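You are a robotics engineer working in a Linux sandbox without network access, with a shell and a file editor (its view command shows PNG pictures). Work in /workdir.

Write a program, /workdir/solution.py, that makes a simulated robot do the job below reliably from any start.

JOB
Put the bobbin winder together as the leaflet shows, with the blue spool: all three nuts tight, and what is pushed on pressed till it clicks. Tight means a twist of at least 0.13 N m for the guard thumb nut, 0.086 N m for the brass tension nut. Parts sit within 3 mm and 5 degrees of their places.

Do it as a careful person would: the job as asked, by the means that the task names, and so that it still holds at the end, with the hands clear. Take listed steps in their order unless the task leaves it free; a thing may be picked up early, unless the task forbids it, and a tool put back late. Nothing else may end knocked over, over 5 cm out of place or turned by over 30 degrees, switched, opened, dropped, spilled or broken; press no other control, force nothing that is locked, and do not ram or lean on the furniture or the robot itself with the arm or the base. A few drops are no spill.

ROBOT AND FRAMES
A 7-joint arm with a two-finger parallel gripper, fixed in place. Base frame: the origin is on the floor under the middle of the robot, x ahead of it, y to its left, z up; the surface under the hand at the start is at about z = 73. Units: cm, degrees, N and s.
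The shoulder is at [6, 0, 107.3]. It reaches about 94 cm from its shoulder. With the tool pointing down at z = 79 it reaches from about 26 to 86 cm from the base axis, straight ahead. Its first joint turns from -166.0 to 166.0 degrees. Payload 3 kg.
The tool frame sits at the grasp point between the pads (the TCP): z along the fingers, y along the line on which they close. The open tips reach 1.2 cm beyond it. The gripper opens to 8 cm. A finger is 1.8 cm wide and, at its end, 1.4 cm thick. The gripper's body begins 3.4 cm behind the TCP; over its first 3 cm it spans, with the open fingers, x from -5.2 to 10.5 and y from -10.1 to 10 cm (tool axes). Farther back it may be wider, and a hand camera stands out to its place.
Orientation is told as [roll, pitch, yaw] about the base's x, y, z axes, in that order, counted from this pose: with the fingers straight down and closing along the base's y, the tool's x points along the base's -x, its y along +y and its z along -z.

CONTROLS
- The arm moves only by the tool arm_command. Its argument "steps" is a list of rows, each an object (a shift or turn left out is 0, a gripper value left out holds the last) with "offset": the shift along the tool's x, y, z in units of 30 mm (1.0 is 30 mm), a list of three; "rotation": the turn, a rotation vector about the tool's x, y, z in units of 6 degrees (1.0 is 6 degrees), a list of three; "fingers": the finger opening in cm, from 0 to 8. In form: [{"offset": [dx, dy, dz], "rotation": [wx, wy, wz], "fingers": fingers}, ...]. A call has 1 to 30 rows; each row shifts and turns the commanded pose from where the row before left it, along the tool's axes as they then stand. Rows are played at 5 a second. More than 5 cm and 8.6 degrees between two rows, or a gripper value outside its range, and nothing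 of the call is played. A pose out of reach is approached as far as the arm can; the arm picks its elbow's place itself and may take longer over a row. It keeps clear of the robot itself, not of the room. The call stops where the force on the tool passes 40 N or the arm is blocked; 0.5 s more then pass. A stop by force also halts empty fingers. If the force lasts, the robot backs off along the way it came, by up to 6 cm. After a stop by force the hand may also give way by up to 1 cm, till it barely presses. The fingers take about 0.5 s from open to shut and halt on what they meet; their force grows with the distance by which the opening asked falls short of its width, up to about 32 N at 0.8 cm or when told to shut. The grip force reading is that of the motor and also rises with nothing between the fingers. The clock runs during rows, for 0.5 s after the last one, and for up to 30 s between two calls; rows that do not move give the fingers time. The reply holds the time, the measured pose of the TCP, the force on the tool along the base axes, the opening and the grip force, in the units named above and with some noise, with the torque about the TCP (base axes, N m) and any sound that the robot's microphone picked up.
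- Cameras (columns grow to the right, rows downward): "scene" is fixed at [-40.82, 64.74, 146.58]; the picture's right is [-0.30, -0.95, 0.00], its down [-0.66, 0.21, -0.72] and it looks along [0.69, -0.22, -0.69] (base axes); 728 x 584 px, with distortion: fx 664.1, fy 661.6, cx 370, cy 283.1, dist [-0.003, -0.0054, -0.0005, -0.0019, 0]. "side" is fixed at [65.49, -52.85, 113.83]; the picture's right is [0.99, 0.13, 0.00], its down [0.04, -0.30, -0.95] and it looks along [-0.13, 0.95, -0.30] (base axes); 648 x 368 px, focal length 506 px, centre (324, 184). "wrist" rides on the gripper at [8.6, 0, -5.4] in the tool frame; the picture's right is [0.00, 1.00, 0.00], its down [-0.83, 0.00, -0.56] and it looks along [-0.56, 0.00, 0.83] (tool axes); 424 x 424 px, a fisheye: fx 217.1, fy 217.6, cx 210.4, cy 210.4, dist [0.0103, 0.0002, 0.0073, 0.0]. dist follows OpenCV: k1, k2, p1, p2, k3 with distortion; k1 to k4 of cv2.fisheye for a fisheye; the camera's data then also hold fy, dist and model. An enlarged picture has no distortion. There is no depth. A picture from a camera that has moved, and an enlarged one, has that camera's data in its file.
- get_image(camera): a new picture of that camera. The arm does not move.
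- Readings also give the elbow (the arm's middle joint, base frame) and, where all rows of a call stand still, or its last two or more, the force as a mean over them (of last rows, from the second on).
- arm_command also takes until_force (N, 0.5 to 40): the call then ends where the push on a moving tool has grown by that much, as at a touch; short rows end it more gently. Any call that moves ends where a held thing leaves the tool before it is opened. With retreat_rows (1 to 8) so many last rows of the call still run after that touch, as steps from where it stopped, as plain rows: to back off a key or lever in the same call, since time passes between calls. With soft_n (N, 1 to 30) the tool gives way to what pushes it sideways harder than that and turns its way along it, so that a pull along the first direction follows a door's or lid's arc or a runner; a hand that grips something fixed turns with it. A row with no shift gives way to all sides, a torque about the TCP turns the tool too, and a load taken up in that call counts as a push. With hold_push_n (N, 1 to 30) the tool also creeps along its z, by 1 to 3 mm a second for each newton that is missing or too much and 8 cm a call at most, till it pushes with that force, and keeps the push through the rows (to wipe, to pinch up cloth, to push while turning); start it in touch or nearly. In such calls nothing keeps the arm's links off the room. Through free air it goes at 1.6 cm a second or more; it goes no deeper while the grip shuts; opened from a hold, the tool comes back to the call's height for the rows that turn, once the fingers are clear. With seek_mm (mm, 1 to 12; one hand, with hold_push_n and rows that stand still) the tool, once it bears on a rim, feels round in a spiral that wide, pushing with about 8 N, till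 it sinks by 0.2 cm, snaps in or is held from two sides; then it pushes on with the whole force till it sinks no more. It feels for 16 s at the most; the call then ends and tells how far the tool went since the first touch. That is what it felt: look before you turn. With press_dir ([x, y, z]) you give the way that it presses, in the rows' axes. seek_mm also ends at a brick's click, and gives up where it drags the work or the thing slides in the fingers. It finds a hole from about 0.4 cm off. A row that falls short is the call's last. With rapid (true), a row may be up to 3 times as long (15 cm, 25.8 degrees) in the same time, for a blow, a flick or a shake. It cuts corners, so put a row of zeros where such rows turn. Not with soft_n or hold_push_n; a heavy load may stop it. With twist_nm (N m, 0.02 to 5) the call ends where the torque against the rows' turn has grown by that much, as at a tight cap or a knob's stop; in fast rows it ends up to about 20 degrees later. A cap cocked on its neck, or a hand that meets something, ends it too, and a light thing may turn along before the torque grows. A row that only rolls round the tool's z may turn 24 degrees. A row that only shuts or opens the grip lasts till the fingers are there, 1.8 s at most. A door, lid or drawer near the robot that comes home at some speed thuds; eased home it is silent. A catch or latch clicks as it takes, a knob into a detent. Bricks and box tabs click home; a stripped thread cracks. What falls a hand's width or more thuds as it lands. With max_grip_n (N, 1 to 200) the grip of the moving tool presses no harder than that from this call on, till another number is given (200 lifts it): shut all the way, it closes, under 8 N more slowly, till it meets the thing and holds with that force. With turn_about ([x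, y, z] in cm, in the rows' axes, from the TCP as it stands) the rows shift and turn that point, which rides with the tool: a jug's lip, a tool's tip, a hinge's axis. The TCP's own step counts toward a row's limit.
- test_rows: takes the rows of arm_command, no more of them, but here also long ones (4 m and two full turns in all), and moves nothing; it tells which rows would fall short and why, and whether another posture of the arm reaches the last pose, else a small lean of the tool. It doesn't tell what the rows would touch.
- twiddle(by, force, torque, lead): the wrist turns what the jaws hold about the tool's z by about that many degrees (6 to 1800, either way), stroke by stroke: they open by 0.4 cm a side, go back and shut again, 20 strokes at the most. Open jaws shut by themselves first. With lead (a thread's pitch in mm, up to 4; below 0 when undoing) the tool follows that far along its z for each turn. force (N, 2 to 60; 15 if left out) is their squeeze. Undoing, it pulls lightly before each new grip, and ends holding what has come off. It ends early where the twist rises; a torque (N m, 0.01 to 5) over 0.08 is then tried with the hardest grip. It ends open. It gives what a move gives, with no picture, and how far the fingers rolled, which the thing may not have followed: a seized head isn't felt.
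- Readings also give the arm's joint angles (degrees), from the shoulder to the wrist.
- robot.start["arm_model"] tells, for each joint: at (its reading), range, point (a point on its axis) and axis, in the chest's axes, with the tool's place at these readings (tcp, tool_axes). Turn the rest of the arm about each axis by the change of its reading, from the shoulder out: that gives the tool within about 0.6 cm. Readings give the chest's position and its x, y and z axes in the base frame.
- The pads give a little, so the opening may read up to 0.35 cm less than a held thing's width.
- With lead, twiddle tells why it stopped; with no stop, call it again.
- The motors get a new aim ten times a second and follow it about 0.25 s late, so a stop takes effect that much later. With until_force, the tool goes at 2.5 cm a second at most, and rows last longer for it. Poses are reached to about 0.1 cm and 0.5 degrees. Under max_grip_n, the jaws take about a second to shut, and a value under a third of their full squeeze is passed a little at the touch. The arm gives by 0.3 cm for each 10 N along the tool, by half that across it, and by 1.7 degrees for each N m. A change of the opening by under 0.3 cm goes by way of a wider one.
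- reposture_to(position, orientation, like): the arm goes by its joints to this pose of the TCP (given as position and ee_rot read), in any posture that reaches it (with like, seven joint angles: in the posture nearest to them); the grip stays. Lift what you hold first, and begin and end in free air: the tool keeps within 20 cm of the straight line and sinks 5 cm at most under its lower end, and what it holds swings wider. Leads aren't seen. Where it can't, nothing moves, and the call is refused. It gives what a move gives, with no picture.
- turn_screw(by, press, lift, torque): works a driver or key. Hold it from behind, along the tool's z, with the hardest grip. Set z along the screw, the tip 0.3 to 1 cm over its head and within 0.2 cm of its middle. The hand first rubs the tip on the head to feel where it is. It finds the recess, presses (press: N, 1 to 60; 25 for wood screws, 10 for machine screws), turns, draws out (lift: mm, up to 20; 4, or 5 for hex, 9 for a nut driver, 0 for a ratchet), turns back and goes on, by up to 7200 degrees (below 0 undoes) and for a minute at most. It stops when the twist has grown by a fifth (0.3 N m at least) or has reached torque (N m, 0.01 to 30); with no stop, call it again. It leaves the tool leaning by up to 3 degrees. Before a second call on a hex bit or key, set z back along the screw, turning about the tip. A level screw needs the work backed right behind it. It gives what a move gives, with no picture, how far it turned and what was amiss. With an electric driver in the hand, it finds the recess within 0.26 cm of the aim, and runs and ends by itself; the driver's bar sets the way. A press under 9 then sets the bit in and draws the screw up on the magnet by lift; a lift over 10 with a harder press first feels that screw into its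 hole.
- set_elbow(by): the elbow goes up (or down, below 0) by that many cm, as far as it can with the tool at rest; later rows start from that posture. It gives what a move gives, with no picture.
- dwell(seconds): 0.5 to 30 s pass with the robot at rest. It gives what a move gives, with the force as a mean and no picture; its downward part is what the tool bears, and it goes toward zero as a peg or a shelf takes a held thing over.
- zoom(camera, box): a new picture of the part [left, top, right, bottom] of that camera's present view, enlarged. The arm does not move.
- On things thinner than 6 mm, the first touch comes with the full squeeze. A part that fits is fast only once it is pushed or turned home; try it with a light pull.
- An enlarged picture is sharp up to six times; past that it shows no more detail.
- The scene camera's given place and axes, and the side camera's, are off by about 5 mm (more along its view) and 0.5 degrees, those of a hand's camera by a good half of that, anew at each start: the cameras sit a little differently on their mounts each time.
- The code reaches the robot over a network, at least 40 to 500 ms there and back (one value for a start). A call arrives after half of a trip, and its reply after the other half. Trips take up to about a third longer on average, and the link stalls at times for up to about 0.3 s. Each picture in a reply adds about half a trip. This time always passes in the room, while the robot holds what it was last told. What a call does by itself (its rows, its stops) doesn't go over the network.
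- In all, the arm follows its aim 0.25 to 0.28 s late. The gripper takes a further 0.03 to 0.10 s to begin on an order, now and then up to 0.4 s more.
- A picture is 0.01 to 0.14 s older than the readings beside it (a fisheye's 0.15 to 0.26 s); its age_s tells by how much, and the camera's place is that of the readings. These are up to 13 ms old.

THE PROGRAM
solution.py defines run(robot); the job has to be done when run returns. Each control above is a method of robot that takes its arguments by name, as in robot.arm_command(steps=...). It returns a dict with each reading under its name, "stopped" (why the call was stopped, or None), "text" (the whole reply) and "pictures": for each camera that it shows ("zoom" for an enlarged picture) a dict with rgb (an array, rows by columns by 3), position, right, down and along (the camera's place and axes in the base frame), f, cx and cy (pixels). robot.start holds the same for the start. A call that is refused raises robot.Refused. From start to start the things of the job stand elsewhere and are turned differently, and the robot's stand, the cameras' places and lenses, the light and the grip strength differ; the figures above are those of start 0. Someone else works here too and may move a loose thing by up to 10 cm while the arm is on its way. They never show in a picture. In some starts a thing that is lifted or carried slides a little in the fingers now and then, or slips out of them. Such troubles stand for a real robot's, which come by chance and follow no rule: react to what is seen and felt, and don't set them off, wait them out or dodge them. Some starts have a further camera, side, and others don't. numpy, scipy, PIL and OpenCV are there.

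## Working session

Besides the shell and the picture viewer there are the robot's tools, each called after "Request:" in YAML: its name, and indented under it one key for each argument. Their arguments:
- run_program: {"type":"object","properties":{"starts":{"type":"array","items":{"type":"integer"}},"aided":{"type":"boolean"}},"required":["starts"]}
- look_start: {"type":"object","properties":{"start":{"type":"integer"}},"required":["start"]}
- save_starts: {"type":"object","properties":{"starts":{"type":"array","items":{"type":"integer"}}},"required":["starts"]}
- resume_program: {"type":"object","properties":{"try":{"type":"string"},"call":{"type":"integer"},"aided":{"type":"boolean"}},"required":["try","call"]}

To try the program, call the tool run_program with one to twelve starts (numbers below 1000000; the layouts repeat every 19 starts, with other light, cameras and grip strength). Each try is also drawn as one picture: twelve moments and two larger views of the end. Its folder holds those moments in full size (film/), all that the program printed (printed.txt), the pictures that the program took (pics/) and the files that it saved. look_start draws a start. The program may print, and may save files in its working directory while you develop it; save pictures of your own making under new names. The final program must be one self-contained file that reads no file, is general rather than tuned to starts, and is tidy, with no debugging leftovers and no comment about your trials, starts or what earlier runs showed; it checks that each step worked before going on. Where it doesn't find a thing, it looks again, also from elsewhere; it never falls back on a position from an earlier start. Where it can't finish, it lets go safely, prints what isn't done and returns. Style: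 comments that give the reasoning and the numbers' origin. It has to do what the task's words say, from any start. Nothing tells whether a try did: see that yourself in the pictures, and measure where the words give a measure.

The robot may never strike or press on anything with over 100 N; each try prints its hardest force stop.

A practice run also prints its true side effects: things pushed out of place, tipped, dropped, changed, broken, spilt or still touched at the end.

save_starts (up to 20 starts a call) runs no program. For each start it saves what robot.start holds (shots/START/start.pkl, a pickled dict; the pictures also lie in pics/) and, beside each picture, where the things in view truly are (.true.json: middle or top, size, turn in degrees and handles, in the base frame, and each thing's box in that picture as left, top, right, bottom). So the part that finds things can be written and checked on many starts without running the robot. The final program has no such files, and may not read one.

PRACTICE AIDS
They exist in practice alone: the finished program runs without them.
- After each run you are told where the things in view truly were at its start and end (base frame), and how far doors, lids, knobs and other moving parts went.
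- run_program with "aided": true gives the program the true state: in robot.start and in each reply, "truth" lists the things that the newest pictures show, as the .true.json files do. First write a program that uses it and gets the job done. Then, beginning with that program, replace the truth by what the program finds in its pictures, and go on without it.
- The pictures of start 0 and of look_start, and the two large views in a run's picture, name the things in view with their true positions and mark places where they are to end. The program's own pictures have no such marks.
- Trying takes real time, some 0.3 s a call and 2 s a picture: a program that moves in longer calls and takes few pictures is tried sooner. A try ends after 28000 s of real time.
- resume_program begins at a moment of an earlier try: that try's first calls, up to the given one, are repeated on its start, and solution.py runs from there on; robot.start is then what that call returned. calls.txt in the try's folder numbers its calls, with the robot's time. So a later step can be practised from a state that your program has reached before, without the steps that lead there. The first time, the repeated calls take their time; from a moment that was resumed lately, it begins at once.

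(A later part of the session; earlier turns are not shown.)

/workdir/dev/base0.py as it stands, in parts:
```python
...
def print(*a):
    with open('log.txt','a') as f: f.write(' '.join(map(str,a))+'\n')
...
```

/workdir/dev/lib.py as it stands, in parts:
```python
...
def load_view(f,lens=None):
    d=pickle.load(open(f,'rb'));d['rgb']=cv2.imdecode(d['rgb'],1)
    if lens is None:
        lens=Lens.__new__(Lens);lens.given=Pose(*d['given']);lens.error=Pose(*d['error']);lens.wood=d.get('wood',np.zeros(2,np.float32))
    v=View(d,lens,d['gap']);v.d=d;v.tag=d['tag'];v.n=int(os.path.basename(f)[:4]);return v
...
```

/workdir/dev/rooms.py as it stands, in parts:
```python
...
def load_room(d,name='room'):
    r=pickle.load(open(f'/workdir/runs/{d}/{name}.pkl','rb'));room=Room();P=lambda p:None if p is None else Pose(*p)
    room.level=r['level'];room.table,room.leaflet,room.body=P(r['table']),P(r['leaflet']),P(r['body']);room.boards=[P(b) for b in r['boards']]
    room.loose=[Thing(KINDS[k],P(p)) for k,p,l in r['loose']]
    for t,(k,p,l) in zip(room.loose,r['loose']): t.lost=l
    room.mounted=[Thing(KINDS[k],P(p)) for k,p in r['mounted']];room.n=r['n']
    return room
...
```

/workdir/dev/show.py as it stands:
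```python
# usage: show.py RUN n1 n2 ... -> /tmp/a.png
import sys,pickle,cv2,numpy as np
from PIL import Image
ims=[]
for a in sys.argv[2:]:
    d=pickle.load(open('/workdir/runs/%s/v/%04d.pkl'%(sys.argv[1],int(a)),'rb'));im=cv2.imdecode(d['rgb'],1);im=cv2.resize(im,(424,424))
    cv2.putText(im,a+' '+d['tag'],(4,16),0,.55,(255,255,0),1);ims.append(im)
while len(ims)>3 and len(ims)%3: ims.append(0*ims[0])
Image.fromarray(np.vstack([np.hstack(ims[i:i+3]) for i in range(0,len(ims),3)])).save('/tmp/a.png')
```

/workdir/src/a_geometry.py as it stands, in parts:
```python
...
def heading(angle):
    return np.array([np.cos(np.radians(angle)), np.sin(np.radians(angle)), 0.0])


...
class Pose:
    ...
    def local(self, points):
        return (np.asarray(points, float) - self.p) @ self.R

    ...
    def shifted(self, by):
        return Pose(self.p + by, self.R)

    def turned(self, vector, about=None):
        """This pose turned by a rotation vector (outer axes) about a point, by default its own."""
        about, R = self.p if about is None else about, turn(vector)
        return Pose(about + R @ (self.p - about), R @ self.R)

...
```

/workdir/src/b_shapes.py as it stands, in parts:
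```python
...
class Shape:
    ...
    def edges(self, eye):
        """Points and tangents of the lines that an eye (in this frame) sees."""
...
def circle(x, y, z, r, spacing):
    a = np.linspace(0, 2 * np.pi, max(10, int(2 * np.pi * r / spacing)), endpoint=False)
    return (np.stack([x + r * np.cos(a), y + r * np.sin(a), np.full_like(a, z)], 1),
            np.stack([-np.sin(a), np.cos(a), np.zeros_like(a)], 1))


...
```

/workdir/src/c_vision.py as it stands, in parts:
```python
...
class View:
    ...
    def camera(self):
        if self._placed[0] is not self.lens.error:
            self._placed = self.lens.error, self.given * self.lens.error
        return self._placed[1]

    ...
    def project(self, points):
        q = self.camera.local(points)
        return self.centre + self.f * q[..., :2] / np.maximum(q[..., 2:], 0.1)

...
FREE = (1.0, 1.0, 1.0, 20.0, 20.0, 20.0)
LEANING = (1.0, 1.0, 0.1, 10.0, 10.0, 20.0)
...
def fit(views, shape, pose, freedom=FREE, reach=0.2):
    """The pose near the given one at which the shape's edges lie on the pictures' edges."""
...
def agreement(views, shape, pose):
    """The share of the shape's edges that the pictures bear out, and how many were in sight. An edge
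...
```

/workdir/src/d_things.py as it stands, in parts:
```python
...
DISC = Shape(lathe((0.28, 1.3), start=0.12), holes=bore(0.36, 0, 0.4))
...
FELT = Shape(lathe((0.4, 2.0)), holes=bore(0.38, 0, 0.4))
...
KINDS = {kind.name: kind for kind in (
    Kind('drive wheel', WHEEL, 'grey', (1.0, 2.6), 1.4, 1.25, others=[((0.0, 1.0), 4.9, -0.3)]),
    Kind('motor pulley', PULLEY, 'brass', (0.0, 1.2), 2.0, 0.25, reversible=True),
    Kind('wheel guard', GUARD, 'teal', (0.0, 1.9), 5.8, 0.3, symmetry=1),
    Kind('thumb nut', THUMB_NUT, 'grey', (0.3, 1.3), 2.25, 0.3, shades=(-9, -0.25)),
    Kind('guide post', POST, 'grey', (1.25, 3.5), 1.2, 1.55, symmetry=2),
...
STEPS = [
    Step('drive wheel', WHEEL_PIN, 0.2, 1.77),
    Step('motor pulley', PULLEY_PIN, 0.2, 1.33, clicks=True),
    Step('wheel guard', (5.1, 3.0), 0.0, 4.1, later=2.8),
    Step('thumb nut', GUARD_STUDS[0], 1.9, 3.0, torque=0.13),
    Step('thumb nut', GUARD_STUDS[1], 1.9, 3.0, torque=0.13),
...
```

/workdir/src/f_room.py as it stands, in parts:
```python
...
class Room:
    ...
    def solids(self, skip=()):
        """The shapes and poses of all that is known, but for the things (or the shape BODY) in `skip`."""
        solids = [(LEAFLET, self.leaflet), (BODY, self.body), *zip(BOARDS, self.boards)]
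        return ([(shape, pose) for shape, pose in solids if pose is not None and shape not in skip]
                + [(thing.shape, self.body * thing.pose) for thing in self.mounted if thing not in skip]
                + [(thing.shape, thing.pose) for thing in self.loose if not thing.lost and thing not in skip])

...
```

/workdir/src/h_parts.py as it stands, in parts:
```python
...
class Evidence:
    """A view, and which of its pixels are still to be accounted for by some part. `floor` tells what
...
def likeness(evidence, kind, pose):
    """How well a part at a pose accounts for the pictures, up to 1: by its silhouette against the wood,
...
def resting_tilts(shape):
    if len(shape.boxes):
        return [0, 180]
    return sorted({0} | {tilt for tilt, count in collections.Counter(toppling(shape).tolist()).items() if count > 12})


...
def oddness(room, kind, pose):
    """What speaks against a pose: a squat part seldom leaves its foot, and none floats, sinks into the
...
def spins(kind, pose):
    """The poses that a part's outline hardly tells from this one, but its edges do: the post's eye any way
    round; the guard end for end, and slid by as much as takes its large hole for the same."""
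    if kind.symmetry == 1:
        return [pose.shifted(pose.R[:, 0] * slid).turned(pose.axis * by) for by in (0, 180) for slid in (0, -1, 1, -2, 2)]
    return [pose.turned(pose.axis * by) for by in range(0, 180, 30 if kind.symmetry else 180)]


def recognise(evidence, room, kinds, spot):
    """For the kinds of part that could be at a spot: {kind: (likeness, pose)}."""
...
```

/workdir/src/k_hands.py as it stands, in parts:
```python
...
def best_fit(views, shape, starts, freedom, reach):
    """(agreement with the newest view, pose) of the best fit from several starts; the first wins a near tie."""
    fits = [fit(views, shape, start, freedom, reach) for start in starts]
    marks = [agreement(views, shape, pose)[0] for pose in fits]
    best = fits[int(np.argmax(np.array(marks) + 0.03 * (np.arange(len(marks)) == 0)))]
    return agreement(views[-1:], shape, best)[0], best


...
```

```bash
cd /workdir; grep -B14 -A6 "cannot be brought" runs/028_start128/log.txt | cut -c1-230 | head -60
```

```text
MOVE thumb nut [89.14 14.32 73.72] tilt 41.7 yaw 90.8 r 84.37 (0.3, 1.3) (True, np.float64(134.70177593632832), 25, 0, 0, 0) [68.41 11.15 74.25] tilt 28.0 yaw 0.0
   #263 t=615 mv {'steps': 21} f=3.85 [89.12, 14.51, 85.39] [-0.2, -24.9, 44.8] F [-1.3, 1.3, -1.3] gap 3.88 0.0 ['mean force: [0.34, -0.15, 0.1]']
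   #264 look pick [89.45 14.62 74.21] 2.28
MEASURE thumb nut [89.14 14.36 73.65] tilt 41.4 yaw 90.8 moved [ 0.    0.04 -0.07] 0.9
   #265 t=616 mv {'steps': 1} f=3.85 [89.35, 14.56, 85.3] [-0.1, -24.9, 44.8] F [-0.5, 0.2, 0.5] gap 3.88 0.1 
   #266 t=620 mv {'steps': 8, 'until_force': 6.0}  [89.36, 14.5, 79.58] [-0.2, -24.9, 44.8] F [-0.1, -0.8, 0.1] gap 3.88 0.1 ['mean force: [-0.04, 0.19, 0.12]']
   #267 look pick [89.45 14.66 74.14] 2.28
MEASURE thumb nut [89.17 14.39 73.6 ] tilt 41.3 yaw 90.8 moved [ 0.03  0.03 -0.05] 0.91
   #268 t=622 mv {'steps': 1} f=3.85 [89.46, 14.57, 79.6] [0.3, -25.1, 45.1] F [0.0, -1.1, -0.2] gap 3.88 0.0 
   #269 t=624 mv {'steps': 4, 'until_force': 6.0}  [89.4, 14.62, 76.26] [0.4, -25.1, 44.6] F [-0.5, 0.4, 0.5] gap 3.88 0.0 
   #270 t=625 mv {'steps': 4, 'until_force': 6.0}  [89.39, 14.53, 74.69] [-0.1, -24.9, 44.8] F [-0.2, 0.4, -0.3] gap 3.88 0.0 
   #271 t=627 mv {'steps': 2} f=0.00 [89.41, 14.51, 74.73] [-0.1, -24.9, 44.8] F [0.3, 0.3, 0.1] gap 2.02 43.0 ['mean force: [-0.2, -0.15, 0.05]']
GRIP thumb nut 2.02 2.25 43.0 miss [ 0.05 -0.02 -0.15] [ 0.02 -0.02  0.04]
   #272 t=629 mv {'steps': 4, 'until_force': 15.0}  [89.4, 14.45, 77.76] [-0.1, -24.9, 44.8] F [0.1, -0.4, -0.1] gap 2.02 42.5 
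STUCK the thumb nut cannot be brought to its place as it is held
   #273 t=630 mv {'steps': 3}  [89.4, 14.47, 77.76] [-0.1, -24.9, 44.8] F [-0.1, 0.3, -0.1] gap 2.02 43.5 ['mean force: [-0.09, 0.21, 0.03]']
   #274 test True [68.69 10.97 75.51]
   #275 t=637 mv {'steps': 30}  [68.59, 10.95, 78.5] [0.0, -24.8, 84.8] F [-0.1, 0.3, 0.2] gap 2.01 42.8 ['mean force: [0.3, -0.15, -0.4]']
   #276 t=638 mv {'steps': 1}  [68.7, 11.01, 78.46] [0.1, -24.8, 85.3] F [0.4, -0.2, 0.2] gap 2.01 42.8 
   #277 t=640 mv {'steps': 5, 'until_force': 2.5}  [68.74, 10.96, 76.08] [-0.4, -25.0, 85.0] F [0.0, 0.6, -0.5] gap 2.01 43.2 
   #278 t=642 mv {'steps': 16, 'until_force': 2.5}  [68.78, 11.03, 75.53] [-0.4, -25.0, 85.0] F [-0.7, 0.0, 0.1] gap 2.08 42.8 ["stopped in row 8: the force on the tool changed by as much as was asked; the commanded pose now lies 
```

```bash
cd /workdir; grep -n "" runs/028_start131/log.txt | sed -n '/#929 /,/#945 /p' | cut -c1-230; echo ------; grep -E "MOVE|STUCK|THREAD|GRIP|HOLD|STEP" runs/028_start131/log.txt | awk '/STEP 5/{f=1} /STEP 6/{f=0} f' | cut -c1-230; echo -----; grep -E "MOVE|STUCK|THREAD|GRIP|HOLD|STEP|test" runs/028_start134/log.txt | awk '/STEP 14/{f=1} /STEP 15/{f=0} f' | cut -c1-230
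```

```text
1276:   #929 t=2028 mv {'steps': 1}  [40.68, 50.24, 77.58] [-0.1, -8.3, 60.0] F [0.2, -0.1, -0.9] gap 2.26 25.5 
1277:   #930 t=2029 mv {'steps': 5, 'until_force': 2.5}  [40.8, 50.15, 75.16] [0.0, -8.3, 59.9] F [0.4, 0.4, -0.4] gap 2.26 25.3 
1278:   #931 t=2031 mv {'steps': 16, 'until_force': 2.5}  [40.81, 50.17, 74.54] [0.0, -8.3, 60.0] F [-0.4, 0.9, 0.0] gap 0.37 25.0 ["stopped in row 8: the force on the tool changed by as much as was asked; the commanded pose now l
1279:   #932 t=2032 mv {'steps': 2} f=3.40 [40.81, 50.17, 74.54] [0.0, -8.3, 60.0] F [0.3, 0.0, -0.5] gap 3.39 0.1 ['mean force: [-0.07, -0.12, 0.03]']
1280:   #933 t=2035 mv {'steps': 3, 'until_force': 6.0}  [40.83, 50.31, 78.62] [0.0, -8.3, 60.0] F [-0.2, -0.6, 0.4] gap 3.39 0.1 
1281:   #934 t=2038 mv {'steps': 14} f=8.00 [49.55, 52.54, 91.54] [0.2, -0.1, 50.5] F [-0.3, 0.1, -0.6] gap 8.01 0.1 ['mean force: [0.18, 0.06, 0.21]']
1282:   #935 look body [52.44 56.17 77.2 ] 9.0
1283:BODY [-0.04 -0.01 -0.  ] 0.02 0.75 790
1284:   #936 t=2042 mv {'steps': 13} f=8.00 [44.52, 55.54, 89.18] [-0.2, 0.0, 55.3] F [0.1, 1.1, -0.1] gap 8.01 0.0 ['mean force: [-0.31, 0.29, -0.06]']
1285:   #937 look close [45.09 56.5  79.99] 3.21
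1286:   #938 t=2047 mv {'steps': 23} f=8.00 [46.1, 55.89, 89.2] [-0.1, 0.2, 145.2] F [-0.3, 0.6, 0.1] gap 8.01 0.0 ['mean force: [-0.07, 0.1, 0.17]']
1287:   #939 look close [45.09 56.5  79.99] 3.21
1288:NOTE close tension disc [45.07 56.51 77.97] tilt 0.3 yaw 97.3 [0.9, 0.85]
1289:   #940 t=2053 mv {'steps': 23} f=8.00 [35.07, 41.93, 95.45] [0.2, -0.2, 55.3] F [-0.2, 0.3, 1.0] gap 8.01 0.0 ['mean force: [0.09, -0.31, 0.02]']
1290:   #941 look find [40.87 50.27 73.  ] 15.0
1291:   #942 t=2059 mv {'steps': 24} f=8.00 [42.59, 49.59, 97.57] [0.1, 19.9, 155.0] F [-0.5, 0.2, 0.5] gap 8.01 0.0 ['mean force: [-0.09, -0.17, -0.19]']
1292:   #943 look find [40.87 50.27 73.  ] 15.0
1293:REVIEW brass nut 0.75
1294:REVIEW spool pin 0.74
1295:   #944 t=2065 mv {'steps': 24} f=8.00 [38.67, 47.08, 86.69] [-0.2, -0.1, 55.3] F [0.1, 0.2, 0.4] gap 8.01 0.0 ['mean force: [0.12, 0.01, 0.02]']
1296:   #945 look seed [40.57 49.97 74.  ] 3.5
------
STEP 5 guide post call 324 t 645.7 cpu 135.94
MOVE guide post [73.68 22.2  74.43] tilt 90.9 yaw 110.2 r 71.23 (1.25, 3.5) (True, np.float64(110.2138109405488), 0, 0, 0, 0) [66.02 20.19 74.45] tilt 90.9 yaw -71.4
GRIP guide post 1.06 1.2 25.3 miss [ 0.04  0.02 -0.07] [-0.01 -0.01  0.  ]
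STUCK the guide post cannot be brought to its place as it is held
MOVE guide post [68.81 20.16 74.35] tilt 89.2 yaw -72.1 r 65.97 (1.25, 3.5) (False, np.float64(-72.55496473791908), 53, 0, 0, 0) [50.08 52.29 77.25] tilt 0.0 yaw -37.6
GRIP guide post 1.08 1.2 25.1 miss [-0.01 -0.03 -0.07] [ 0.   -0.01  0.05]
HOLD guide post [-0.07  0.   -0.01] [ 0.01  2.12 -0.01] 0.77
MOVE guide post [50.08 52.39 77.35] tilt 0.0 yaw -142.8 r 68.47 (1.25, 3.5) (False, np.int64(180), 0, 0, 0, 0) None
GRIP guide post 1.14 1.2 24.7 miss [-0.06 -0.04 -0.06] [0.01 0.   0.01]
HOLD guide post [ 0.12 -0.06 -0.14] [ 0.24 -0.17  0.  ] 0.73
-----
STEP 14 blue spool call 740 t 1405.4 cpu 202.47
   #741 test True [19.96 58.55 74.93]
   #742 test True [20.1 58.2 76.6]
MOVE blue spool [17.4  61.02 74.68] tilt 87.7 yaw -134.1 r 62.08 (0.2, 5.0) (False, np.float64(45.94837661581657), 45, 0, 0, 0) [20.04 58.12 73.05] tilt 0.0 yaw 69.3
STUCK the blue spool lies otherwise than it seemed to
   #747 test True [18.56 59.98 74.79]
   #748 test True [20.1 58.2 76.6]
MOVE blue spool [21.15 57.55 74.6 ] tilt 88.6 yaw -133.1 r 59.51 (0.2, 5.0) (False, np.float64(226.85164117815143), 45, 0, 0, 0) [20.04 58.12 73.05] tilt 0.0 yaw 69.3
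GRIP blue spool 3.23 3.3 29.7 miss [ 0.22  0.08 -0.04] [-0.01 -0.01  0.01]
STUCK the blue spool cannot be brought to its place as it is held
   #761 test True [19.19 58.09 74.83]
   #786 test True [19.29 58.15 74.75]
   #787 test True [20.1 58.2 76.6]
MOVE blue spool [22.85 58.23 74.65] tilt 90.1 yaw -88.7 r 60.61 (0.2, 5.0) (False, np.float64(-88.69786563213373), 45, 0, 0, 0) [20.04 58.12 73.05] tilt 0.0 yaw 69.2
GRIP blue spool 3.24 3.3 29.9 miss [ 0.02 -0.02  0.01] [0.   0.   0.01]
STUCK the blue spool cannot be brought to its place as it is held
   #799 test True [19.1  58.09 74.87]
   #822 test True [19.28 57.93 74.79]
   #823 test True [20.1 58.2 76.6]
MOVE blue spool [22.83 58.04 74.66] tilt 89.7 yaw 91.8 r 60.43 (0.2, 5.0) (False, np.float64(-88.21012513515959), 45, 0, 0, 0) [20.04 58.12 73.05] tilt 0.0 yaw 69.3
GRIP blue spool 3.25 3.3 30.2 miss [-0.11 -0.13 -0.05] [0.01 0.   0.  ]
   #834 test True [20.08 58.17 76.72]
HOLD blue spool [-0.05 -0.07 -0.09] [ 0.16  1.11 -0.17] 0.76
   #842 test True [20.19 57.93 76.65]
   #843 test True [24.04 40.79 83.55]
MOVE blue spool [20.19 57.93 73.05] tilt 0.0 yaw -125.7 r 59.64 (0.2, 5.0) (False, np.int64(210), 0, 0, 0, 0) None
GRIP blue spool 3.29 3.3 29.9 miss [-0.07  0.13  0.04] [ 0.    0.   -0.01]
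   #854 test True [23.98 40.92 83.59]
HOLD blue spool [-0.01 -0.03 -0.06] [ 0.27  0.03 -0.  ] 0.81
```

```bash
cd /workdir; grep -n "" runs/028_start131/log.txt | sed -n '/#945 /,/#975 /p' | grep -v " mv " | cut -c1-230; grep -E "MOVE|STUCK|GRIP" runs/028_start131/log.txt | tail -22 | cut -c1-230; cat /tmp/t3.py; python3 dev/show.py 028_start131 941 943 945 947; cat src/c_vision.py | sed -n '/^def fit/,/^def calibrate/p'
```

```text
1296:   #945 look seed [40.57 49.97 74.  ] 3.5
1297:SEED [40.57 49.97 74.  ] 0.8 [('tension disc', 0.47, 86)]
1299:   #947 look seed [40.57 49.97 74.  ] 3.5
1300:SEED [40.57 49.97 74.  ] 0.8 [('tension disc', 0.25, 22)]
1302:   #949 look seed [31.87 63.77 74.  ] 3.62
1303:SEED [31.87 63.77 74.  ] 1.6 [('tension disc', 0.23, 85)]
1305:   #951 look seed [25.27 56.87 74.  ] 3.5
1306:SEED [25.27 56.87 74.  ] 0.7 [('tension disc', 0.24, 35)]
1308:   #953 look seed [41.77 68.27 74.  ] 9.0
1309:SEED [41.77 68.27 74.  ] 23.5 [('tension disc', 0.28, 44)]
1311:   #955 look seed [41.77 68.27 74.  ] 9.0
1312:SEED [41.77 68.27 74.  ] 23.5 [('tension disc', 0.21, 51)]
1315:   #958 look find [52.4  56.16 77.2 ] 22.0
1317:   #960 look find [52.4  56.16 77.2 ] 22.0
1319:   #962 look find [52.4  56.16 77.2 ] 22.0
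1320:REVIEW brass nut 0.79
1321:REVIEW spool pin 0.64
1324:   #965 look seed [53.98 56.52 79.6 ] 3.75
1325:SEED [53.98 56.52 79.6 ] 1.7 []
1327:   #967 look seed [59.98 52.62 79.6 ] 4.01
1328:SEED [59.98 52.62 79.6 ] 2.0 []
1330:   #969 look seed [67.4  44.16 74.  ] 4.97
1331:SEED [67.4  44.16 74.  ] 3.0 [('tension disc', 0.53, 95)]
1333:   #971 look seed [67.4  44.16 74.  ] 4.97
1334:SEED [67.4  44.16 74.  ] 3.0 [('tension disc', 0.15, 95)]
1336:   #973 look seed [53.6  29.76 74.  ] 3.5
1337:SEED [53.6  29.76 74.  ] 0.9 [('tension disc', 0.38, 94)]
1339:   #975 look seed [53.6  29.76 74.  ] 3.5
MOVE bobbin [64.74  8.49 73.01] tilt 0.3 yaw 90.6 r 59.35 (0.0, 1.1) (False, np.int64(135), 0, 0, 0, 0) None
GRIP bobbin 2.46 2.5 25.4 miss [-0.    0.05 -0.12] [0. 0. 0.]
MOVE tension disc [24.97 56.76 74.6 ] tilt 0.4 yaw -45.8 r 59.85 (0.0, 0.4) (False, np.int64(195), 0, 0, 0, 0) None
GRIP tension disc 2.29 2.6 25.3 miss [-0.03 -0.06 -0.01] [ 0.02 -0.01  0.01]
STUCK the tension disc cannot be brought to its place as it is held
MOVE tension disc [20.71 60.98 74.59] tilt 0.3 yaw -45.2 r 62.73 (0.0, 0.4) (False, np.int64(225), 0, 0, 0, 0) None
GRIP tension disc 2.5 2.6 24.8 miss [0.04 0.04 0.05] [0.   0.04 0.01]
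STUCK there is no way to take the tension disc as it lies
MOVE tension disc [43.62 64.01 77.83] tilt 38.6 yaw 133.0 r 74.25 (0.0, 0.4) (True, np.float64(132.15052392904445), 0, 0, 0, 0) [40.69 50.32 73.69] tilt 37.0 yaw 0.0
STUCK the tension disc lies otherwise than it seemed to
MOVE tension disc [43.7  64.49 77.88] tilt 42.3 yaw 106.8 r 74.7 (0.0, 0.4) (True, np.float64(-75.40646250128553), 0, 0, 0, 0) [40.93 50.32 73.69] tilt 37.0 yaw 0.0
STUCK the tension disc lies otherwise than it seemed to
MOVE tension disc [44.08 64.35 77.23] tilt 26.5 yaw 83.5 r 74.78 (0.0, 0.4) (False, np.float64(222.8303850164864), 25, 0, 0, 0) [40.81 50.32 73.  ] tilt 0.0 yaw -32.8
STUCK the tension disc is not where it was
MOVE tension disc [68.39 44.97 74.22] tilt 80.8 yaw 43.7 r 76.91 (0.0, 0.4) (True, np.float64(-136.30110731575868), 0, 0, 0, 0) [55.2  36.31 73.69] tilt 37.0 yaw 0.0
STUCK the tension disc is not where it was
MOVE tension disc [43.59 64.02 77.78] tilt 42.0 yaw 128.7 r 74.24 (0.0, 0.4) (True, np.float64(126.96958438087886), 0, 0, 0, 0) [40.69 50.32 73.69] tilt 37.0 yaw 0.0
GRIP tension disc 2.26 2.6 25.0 miss [-0.01 -0.    0.06] [0.   0.01 0.02]
STUCK there is no way to take the tension disc as it lies
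STUCK there is no way to take the tension disc as it lies
STUCK there is no way to take the tension disc as it lies
STUCK the tension disc is nowhere to be seen
exec(open('/workdir/dev/rooms.py').read())
def log(*a): pass
def V(run,*ns): return [load_view('/workdir/runs/%s/v/%04d.pkl'%(run,n)) for n in ns]
def t(run,k,far,ns):
    room=load_room(run,'room%d'%k);step=STEPS[k]
    th=min([t for t in room.loose if t.kind is step.kind],key=lambda t:norm(t.middle-room.body.p));th.lost=True
    ev=[Evidence(v,room) for v in V(run,*far)]
    print(run,[(np.round(s,1),round(e,1)) for s,e in seeds(ev,room,ev[0].view.d['point'],25)])
    for v in V(run,*ns):
        r=recognise([Evidence(v,room),*ev],room,[step.kind],v.d['point'])
        print('  ',v.n,[(round(m,2),p.p,round(p.tilt)) for m,p in r.values()])
t('025_start109',1,(147,149,151),(154,156))
t('025_start113',8,(624,626),(628,630))
t('025_start111',8,(556,558),(560,562))
def fit(views, shape, pose, freedom=FREE, reach=0.2):
    """The pose near the given one at which the shape's edges lie on the pictures' edges."""
    start, stiffness = pose, 1 / np.square(freedom)
    pixels = reach * max(view.scale(pose.p) for view in views)
    for width in [*np.geomspace(max(pixels, 2.5), 2.5, 5), 2.0]:
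        parts = [edge_equations(view, shape, pose, width) for view in views]
        points, gradient, offsets, strength = (np.concatenate(part) for part in zip(*parts))
        middle = pose(shape.middle)
        jacobian = np.hstack([gradient, np.radians(cross(points - middle, gradient))])
        pull = np.concatenate([start(shape.middle) - middle, turn_vector(start.R @ pose.R.T)])
        step = robust_step(jacobian, offsets, strength, width / 3, stiffness, pull)
        pose = pose.turned(step[3:], middle).shifted(step[:3])
    return pose


def agreement(views, shape, pose):
    """The share of the shape's edges that the pictures bear out, and how many were in sight. An edge
    counts within about a pixel, or within 0.2 mm in a picture that is sharper than the shapes are true."""
    marks = []
    for view in views:
        tolerance = max(1.2, 0.02 * view.scale(pose.p))
        _, _, offsets, strength = edge_equations(view, shape, pose, tolerance / 0.6)
        marks += list(strength * np.exp(-0.5 * (offsets / tolerance) ** 2))
    return float(sum(marks) / max(len(marks), 1)), len(marks)


def calibrate(views, shape, pose, reaches):
```

View /tmp/a.png

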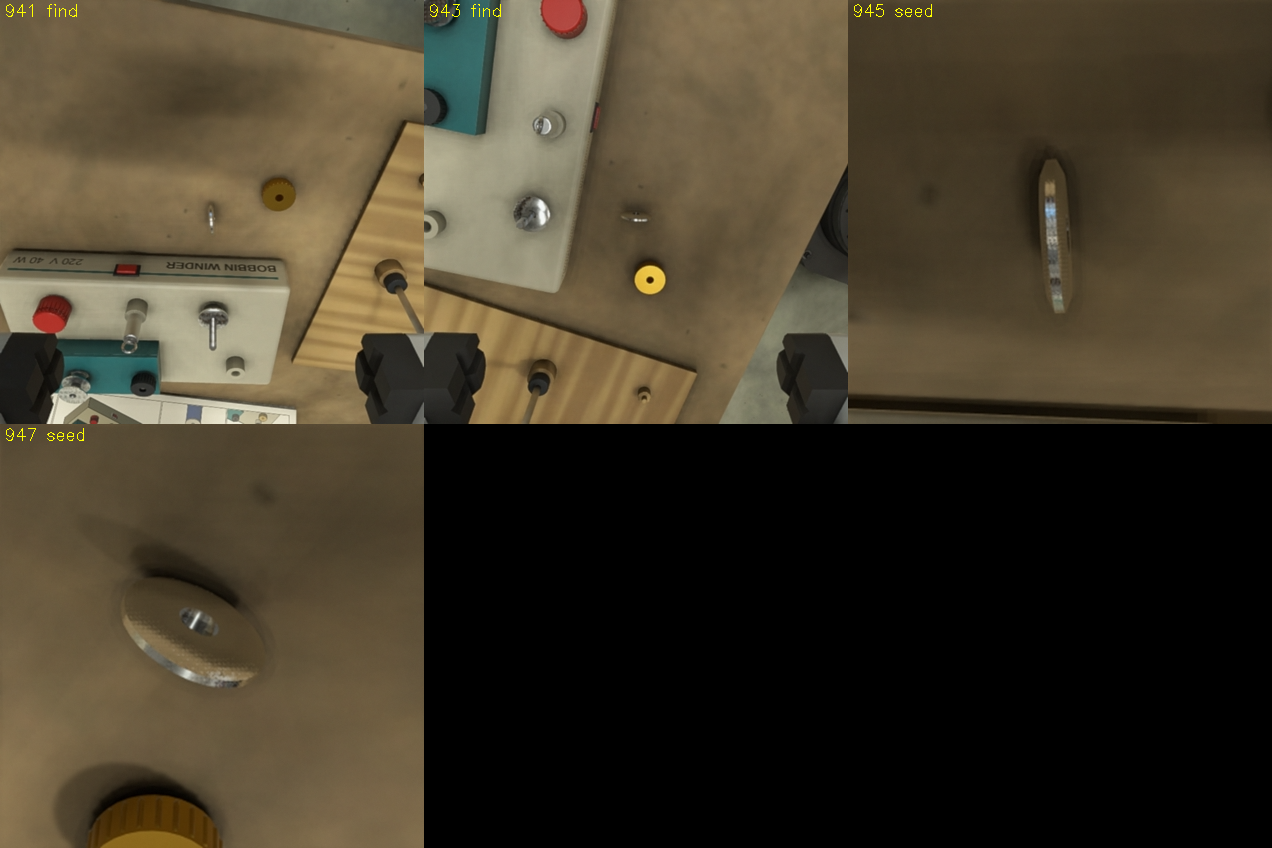

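```bash
cd /workdir; grep -n "" runs/028_start131/log.txt | sed -n '/#915 /,/#930 /p' | cut -c1-200; cat src/b_shapes.py | sed -n '1,110p'
```

```text
1258:   #915 test True [43.69 64.11 78.63]
1259:   #916 test True [40.78 50.27 74.54]
1260:MOVE tension disc [43.59 64.02 77.78] tilt 42.0 yaw 128.7 r 74.24 (0.0, 0.4) (True, np.float64(126.96958438087886), 0, 0, 0, 0) [40.69 50.32 73.69] tilt 37.0 yaw 0.0
1261:   #917 t=2011 mv {'steps': 26} f=4.20 [43.75, 64.25, 88.71] [-0.1, 0.2, 36.9] F [-0.8, -0.3, -0.1] gap 4.21 0.0 ['mean force: [-0.26, 0.18, -0.11]']
1262:   #918 look pick [43.69 64.11 77.93] 2.3
1263:MEASURE tension disc [43.52 64.02 77.78] tilt 44.9 yaw 122.8 moved [-0.06 -0.01 -0.  ] 0.48
1264:   #919 t=2012 mv {'steps': 1} f=4.20 [43.75, 64.2, 88.7] [-0.1, 0.2, 29.2] F [-0.6, -0.2, 0.3] gap 4.21 0.0 
1265:   #920 t=2015 mv {'steps': 8, 'until_force': 6.0}  [43.58, 64.03, 83.13] [-0.1, -0.3, 29.3] F [-0.6, -0.4, -0.6] gap 4.21 0.1 ['mean force: [0.03, 0.17, 0.06]']
1266:   #921 look pick [43.65 64.09 77.92] 2.3
1267:MEASURE tension disc [43.51 63.98 77.8 ] tilt 45.3 yaw 120.0 moved [-0.01 -0.04  0.02] 0.55
1268:   #922 t=2016 mv {'steps': 1} f=4.20 [43.61, 64.03, 83.15] [-0.1, 0.2, 26.0] F [0.2, -0.2, 1.3] gap 4.21 0.2 
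1269:   #923 t=2018 mv {'steps': 3, 'until_force': 6.0}  [43.65, 64.03, 80.05] [0.2, -0.1, 26.1] F [-0.4, -0.9, 0.5] gap 4.21 0.1 
1270:   #924 t=2020 mv {'steps': 4, 'until_force': 6.0}  [43.63, 64.04, 78.7] [0.2, -0.1, 26.1] F [0.3, 0.0, 0.5] gap 4.21 0.2 
1271:   #925 t=2021 mv {'steps': 2} f=0.00 [43.63, 64.05, 78.72] [0.2, -0.1, 26.1] F [-0.2, 0.2, -0.2] gap 2.26 25.0 ['mean force: [0.29, -0.01, 0.3]']
1272:GRIP tension disc 2.26 2.6 25.0 miss [-0.01 -0.    0.06] [0.   0.01 0.02]
1273:   #926 t=2022 mv {'steps': 4, 'until_force': 15.0}  [43.7, 64.02, 81.76] [0.2, -0.1, 26.1] F [0.1, 0.2, 0.3] gap 2.26 25.6 
1274:   #927 test True [40.75 50.21 74.59]
1275:   #928 t=2027 mv {'steps': 18}  [40.8, 50.18, 77.59] [0.0, -8.3, 60.0] F [0.0, -0.3, -0.9] gap 2.26 25.1 ['mean force: [0.01, -0.04, -0.25]']
1276:   #929 t=2028 mv {'steps': 1}  [40.68, 50.24, 77.58] [-0.1, -8.3, 60.0] F [0.2, -0.1, -0.9] gap 2.26 25.5 
1277:   #930 t=2029 mv {'steps': 5, 'until_force': 2.5}  [40.8, 50.15, 75.16] [0.0, -8.3, 59.9] F [0.4, 0.4, -0.4] gap 2.26 25.3 
# ----------------------------------------------------------------------------------------------
# Shapes.
# ----------------------------------------------------------------------------------------------

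class Shape:
    """A thing's form in its own frame, z up: round pieces, boxes and the holes in their faces.

    pieces: (x, y, bottom, top, radius at the bottom, radius at the top)
    boxes:  (x, y, bottom, top, half length, half width)
    holes:  (x, y, z, radius, +1 in an upper face or -1 in a lower one)
    loop:   (z, radius, the wire's radius) of a wire ring that stands on the axis, in the xz plane
    """

    def __init__(self, pieces=(), boxes=(), holes=(), loop=None, spacing=0.16):
        self.pieces = np.array(pieces, float).reshape(-1, 6)
        self.boxes = np.array(boxes, float).reshape(-1, 6)
        self.holes = np.array(holes, float).reshape(-1, 5)
        self.bounds, self.wire = self.pieces, None
        if loop:        # it hides next to nothing, but it is in the hand's way like a round piece
            z, r, thickness = loop
            points, tangents = circle(0, 0, 0, r, spacing / 2)
            self.wire = points[:, [0, 2, 1]] + Z * z, tangents[:, [0, 2, 1]], thickness
            self.bounds = np.vstack([self.pieces, (0, 0, z - r - thickness, z + r + thickness, r, r)])
        solids = np.vstack([self.bounds, self.boxes])
        self.bottom, self.top = solids[:, 2].min(), solids[:, 3].max()
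        self.radius = max([np.hypot(x, y) + max(a, b) for x, y, _, _, a, b in self.pieces]
                          + [np.hypot(abs(x) + a, abs(y) + b) for x, y, _, _, a, b in self.boxes])
        self.middle = Z * (self.bottom + self.top) / 2
        self.squat = self.top - self.bottom < 2.8 * self.radius
        self.size = float(np.hypot(self.radius, (self.top - self.bottom) / 2))

        ring = np.array([heading(a) for a in range(0, 360, 18)])
        hulls = [np.vstack([(x, y, z0) + r0 * ring, (x, y, z1) + r1 * ring]) for x, y, z0, z1, r0, r1 in self.pieces]
        hulls += [np.array(list(itertools.product((x - a, x + a), (y - b, y + b), (z0, z1))))
                  for x, y, z0, z1, a, b in self.boxes]
        hulls += [self.wire[0]] if loop else []
        self.corners, self.splits = np.vstack(hulls), np.cumsum([len(hull) for hull in hulls[:-1]], dtype=int)

        rims = {(x, y, z, r) for x, y, z0, z1, r0, r1 in self.pieces for z, r in ((z0, r0), (z1, r1))}
        lines = [(*circle(*rim, spacing), 0) for rim in sorted(rims)]
        lines += [(*circle(x, y, z, r, spacing / 2), side) for x, y, z, r, side in self.holes]
        lines += [(*box_edges(*box, 3 * spacing), 0) for box in self.boxes]
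        self.points = np.vstack([line[0] for line in lines])
        self.tangents = np.vstack([line[1] for line in lines])
        self.sides = np.concatenate([np.full(len(line[0]), line[2]) for line in lines])

        # The flanks' outlines depend on the eye, so only their heights and radii are laid out here.
        flanks = []
        for x, y, z0, z1, r0, r1 in self.pieces:
            count = int((z1 - z0) / spacing)
            flanks += [(x, y, z0 + s * (z1 - z0), r0 + s * (r1 - r0), (r1 - r0) / (z1 - z0), side)
                       for s in (np.arange(count) + 0.5) / max(count, 1) for side in (-1, 1)]
        self.flanks = np.array(flanks).reshape(-1, 6)

    def edges(self, eye):
        """Points and tangents of the lines that an eye (in this frame) sees."""
        x, y, z, r, slope, side = self.flanks.T
        dx, dy = eye[0] - x, eye[1] - y
        grazing = (r + slope * (eye[2] - z)) / np.maximum(np.hypot(dx, dy), 1e-6)
        a = np.arctan2(dy, dx) + side * np.arccos(np.clip(grazing, -1, 1))
        outline = np.stack([x + r * np.cos(a), y + r * np.sin(a), z], 1)
        along = np.stack([slope * np.cos(a), slope * np.sin(a), np.ones_like(a)], 1)
        keep = np.abs(grazing) < 1
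        facing = self.sides * (eye[2] - self.points[:, 2]) >= 0
        points = np.vstack([self.points[facing], outline[keep]])
        tangents = np.vstack([self.tangents[facing], along[keep]])
        if self.wire:
            middle, along, thickness = self.wire
            aside = cross(along, eye - middle)
            aside *= thickness / np.linalg.norm(aside, axis=1, keepdims=True)
            points, tangents = np.vstack([points, middle + aside, middle - aside]), np.vstack([tangents, along, along])
        seen = ~self.hides(points, eye)
        return points[seen], tangents[seen]

    def hides(self, points, eye, grow=-0.012):
        """Which points this shape hides from the eye; shrunk a little, it spares its own surface."""
        ray = eye - points
        ray = np.where(np.abs(ray) < 1e-9, 1e-9, ray)
        hidden = np.zeros(len(points), bool)

        def slab(k, low, high):
            a, b = (low - points[:, k:k + 1]) / ray[:, k:k + 1], (high - points[:, k:k + 1]) / ray[:, k:k + 1]
            return np.minimum(a, b), np.maximum(a, b)

        if len(self.pieces):
            x, y, z0, z1, r0, r1 = self.pieces.T
            enter, leave = slab(2, z0 - grow / 4, z1 + grow / 4)
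            enter, leave = np.maximum(enter, 0), np.minimum(leave, 1)
            dx, dy, u, v = points[:, :1] - x, points[:, 1:2] - y, ray[:, :1], ray[:, 1:2]
            t = np.clip(-(dx * u + dy * v) / (u * u + v * v), enter, leave)
            r = r0 + (r1 - r0) * np.clip((points[:, 2:] + t * ray[:, 2:] - z0) / (z1 - z0), 0, 1)
            hidden |= ((enter < leave) & (np.hypot(dx + t * u, dy + t * v) < r + grow)).any(1)
        if len(self.boxes):
            x, y, z0, z1, a, b = self.boxes.T
            spans = [slab(0, x - a - grow, x + a + grow), slab(1, y - b - grow, y + b + grow),
                     slab(2, z0 - grow, z1 + grow)]
            enter = np.maximum(np.max([s[0] for s in spans], 0), 0)
            hidden |= (enter < np.minimum(np.min([s[1] for s in spans], 0), 1)).any(1)
        return hidden

    def distance(self, points):
        """How far points (in this frame) are outside the shape; below 0 inside it."""
        px, py, pz = (points[..., k, None] for k in range(3))
        nearest = np.full(points.shape[:-1], np.inf)
        if len(self.bounds):
            x, y, z0, z1, r0, r1 = self.bounds.T
            out = [np.hypot(px - x, py - y) - np.maximum(r0, r1), np.maximum(z0 - pz, pz - z1)]
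            nearest = np.minimum(nearest, corner_distance(out).min(-1))
        if len(self.boxes):
            x, y, z0, z1, a, b = self.boxes.T
```

```bash
cd /workdir; cat > /tmp/t4.py <<'E'
exec(open('/workdir/dev/rooms.py').read())
import time
def log(*a): pass
def V(run,*ns): return [load_view('/workdir/runs/%s/v/%04d.pkl'%(run,n)) for n in ns]
run='028_start131';room=load_room(run,'room9');kind=KINDS['tension disc']
for t in room.loose:
    if t.kind is kind: t.lost=True
far=[Evidence(v,room) for v in V(run,941,943)];close=[Evidence(v,room) for v in V(run,945,947)]
spot=close[0].view.d['point']
r=recognise([close[0],*far],room,[kind],spot);m,p=r[kind];print(m,p.p,p.tilt)
ev=[*close,*far];vs=[e.view for e in ev]
p=fit(vs,DISC,p,LEANING,0.3);p=fit(vs[:2],DISC,p,FREE,0.12)
print(p.p,p.tilt,[round(agreement([v],DISC,p)[0],2) for v in vs],[likeness([e],kind,p) for e in ev],likeness(ev,kind,p),oddness(room,kind,p))
print(resting_tilts(DISC),resting_tilts(FELT))
# post
run='028_start127';room=load_room(run,'room5');step=STEPS[5]
th=[t for t in room.loose if t.kind is step.kind][0];shape=th.shape
views=V(run,381,383)
for v in views: v.blockers=room.solids([th])
home=room.body*step.seat;length=step.depth
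for name,starts in (('old',[home.shifted(Z*1.2).turned(t*heading(a)) for t in (10,20) for a in range(0,360,45)]),
   ('new',[s for t in (12,25) for a in range(0,360,45) for h in (0.6,) for s in [home.shifted(Z*h).turned(t*heading(a),home(Z*length))]]),
   ('new2',[s for t in (12,25) for a in range(0,360,45) for h in (0.6,) for s in spins(th.kind,home.shifted(Z*h).turned(t*heading(a),home(Z*length)))[::2]])):
  for fr in ((0.1,0.1,1,10,10,20),(0.3,0.3,1,10,10,20),FREE):
    t0=time.time();m,p=best_fit(views,shape,starts,fr,min(0.17*shape.size,0.6))
    m2,p2=best_fit(views,shape,spins(th.kind,p),fr,0.2)
    print(name,fr,home.local(p.p),round(p.tilt),[round(agreement([v],shape,p)[0],2) for v in views],home.local(p2.p),round(p2.tilt),[round(agreement([v],shape,p2)[0],2) for v in views],round(time.time()-t0,1))
E
python3 /tmp/t4.py; grep -n "^FREE\|^RESTING\|^SETTLING\|^LEANING\|^SEEN\|LIKELY =" src/*.py
```

```text
0.4664934539794922 [40.719 50.264 74.231] 86.80522768786967
[40.655 50.306 74.188] 90.50588218755637 [0.64, 0.83, 0.57, 0.61] [np.float64(0.48249900341033936), np.float64(0.5281082987785339), np.float64(0.493319571018219), np.float64(0.44892510771751404)] 0.48743391036987305 0.12
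[0, 180] [0, 180]
old (0.1, 0.1, 1, 10, 10, 20) [ 0.048 -0.049  1.254] 20 [0.42, 0.39] [ 0.059 -0.05   1.248] 20 [0.43, 0.39] 0.4
old (0.3, 0.3, 1, 10, 10, 20) [ 0.05  -0.049  1.255] 20 [0.42, 0.4] [ 0.062 -0.05   1.251] 20 [0.44, 0.38] 0.4
old (1.0, 1.0, 1.0, 20.0, 20.0, 20.0) [ 0.05  -0.049  1.255] 20 [0.42, 0.39] [ 0.06  -0.049  1.248] 20 [0.44, 0.38] 0.4
new (0.1, 0.1, 1, 10, 10, 20) [0.06  0.317 0.673] 26 [0.47, 0.34] [0.11  0.334 0.692] 26 [0.41, 0.35] 0.4
new (0.3, 0.3, 1, 10, 10, 20) [0.061 0.317 0.676] 26 [0.47, 0.34] [0.134 0.329 0.708] 27 [0.43, 0.36] 0.4
new (1.0, 1.0, 1.0, 20.0, 20.0, 20.0) [0.065 0.321 0.677] 26 [0.46, 0.34] [0.068 0.316 0.688] 26 [0.44, 0.32] 0.4
new2 (0.1, 0.1, 1, 10, 10, 20) [0.094 0.262 0.557] 23 [0.46, 0.43] [0.145 0.22  0.479] 22 [0.47, 0.55] 1.1
new2 (0.3, 0.3, 1, 10, 10, 20) [0.089 0.281 0.555] 23 [0.47, 0.43] [0.093 0.303 0.499] 23 [0.48, 0.47] 1.0
new2 (1.0, 1.0, 1.0, 20.0, 20.0, 20.0) [0.088 0.28  0.56 ] 23 [0.47, 0.43] [0.094 0.303 0.498] 23 [0.49, 0.48] 1.0
src/c_vision.py:209:FREE = (1.0, 1.0, 1.0, 20.0, 20.0, 20.0)
src/c_vision.py:210:LEANING = (1.0, 1.0, 0.1, 10.0, 10.0, 20.0)
src/c_vision.py:211:SETTLING = (1.0, 1.0, 0.03, 1.0, 1.0, 20.0)
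src/c_vision.py:212:RESTING = (1.0, 1.0, 1e-4, 1e-3, 1e-3, 20.0)
src/c_vision.py:214:SEEN = 0.45         # the agreement or likeness of a part that is where it is thought to be; bare wood gives about 0.15
src/c_vision.py:215:LIKELY = 0.35       # that of one that is partly hidden, but now and then of a board's edge too
```

```bash
cd /workdir; cat > /tmp/t5.py <<'E'
exec(open('/workdir/dev/rooms.py').read())
import time
def log(*a): pass
def V(run,*ns): return [load_view('/workdir/runs/%s/v/%04d.pkl'%(run,n)) for n in ns]
run='028_start127';room=load_room(run,'room5');step=STEPS[5]
th=[t for t in room.loose if t.kind is step.kind][0];shape=th.shape
views=V(run,381,383)
for v in views: v.blockers=room.solids([th])
home=room.body*step.seat;length=step.depth
rng=np.random.default_rng(0);res=[]
for i in range(300):
    s=home.turned(Z*rng.uniform(0,180)).shifted(Z*rng.uniform(.2,1.2)).turned(rng.uniform(10,30)*heading(rng.uniform(0,360)),home(Z*length))
    p=fit(views,shape,s,FREE,0.4);p=fit(views,shape,p,FREE,0.2)
    res.append((agreement(views,shape,p)[0],p))
res.sort(key=lambda r:-r[0])
for m,p in res[:14]: print(round(m,2),home.local(p.p),round(p.tilt),round(p.yaw),p(shape.middle),[round(agreement([v],shape,p)[0],2) for v in views])
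ims=[]
for v in views:
    im=v.rgb.copy();p=res[0][1]
    pts,_=shape.edges(p.local(v.camera.p))
    for x,y in v.project(p(pts)): cv2.circle(im,(int(x),int(y)),1,(255,0,0),-1)
    ims.append(im)
cv2.imwrite('/tmp/b.png',np.hstack(ims)[...,::-1])
E
python3 /tmp/t5.py
```

```text
0.73 [-0.023  0.059  0.558] 17 98 [36.88  45.485 80.167] [0.68, 0.78]
0.69 [-0.02   0.096  0.553] 17 92 [36.881 45.487 80.152] [0.62, 0.75]
0.67 [-0.016  0.093  0.562] 17 86 [36.88  45.485 80.161] [0.64, 0.69]
0.58 [-0.047  0.084  0.732] 19 98 [36.848 45.432 80.314] [0.72, 0.43]
0.56 [-0.105  0.067  0.507] 16 112 [36.91  45.49  80.119] [0.53, 0.6]
0.56 [0.027 0.026 0.559] 15 102 [36.888 45.511 80.184] [0.59, 0.53]
0.55 [0.024 0.014 0.541] 15 100 [36.891 45.522 80.172] [0.63, 0.48]
0.54 [-0.126 -0.013  0.724] 16 111 [36.929 45.431 80.344] [0.47, 0.61]
0.53 [0.184 0.207 0.348] 20 63 [36.863 45.561 79.91 ] [0.46, 0.59]
0.52 [0.214 0.266 0.458] 23 54 [36.838 45.538 79.981] [0.51, 0.53]
0.51 [-0.128 -0.045  0.689] 14 112 [36.936 45.451 80.323] [0.47, 0.55]
0.51 [-0.048  0.055  0.252] 14 75 [36.946 45.58  79.894] [0.57, 0.44]
0.49 [-0.062  0.167  0.606] 19 31 [36.901 45.481 80.184] [0.5, 0.49]
0.48 [0.136 0.163 0.555] 21 46 [36.802 45.507 80.108] [0.48, 0.49]
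```

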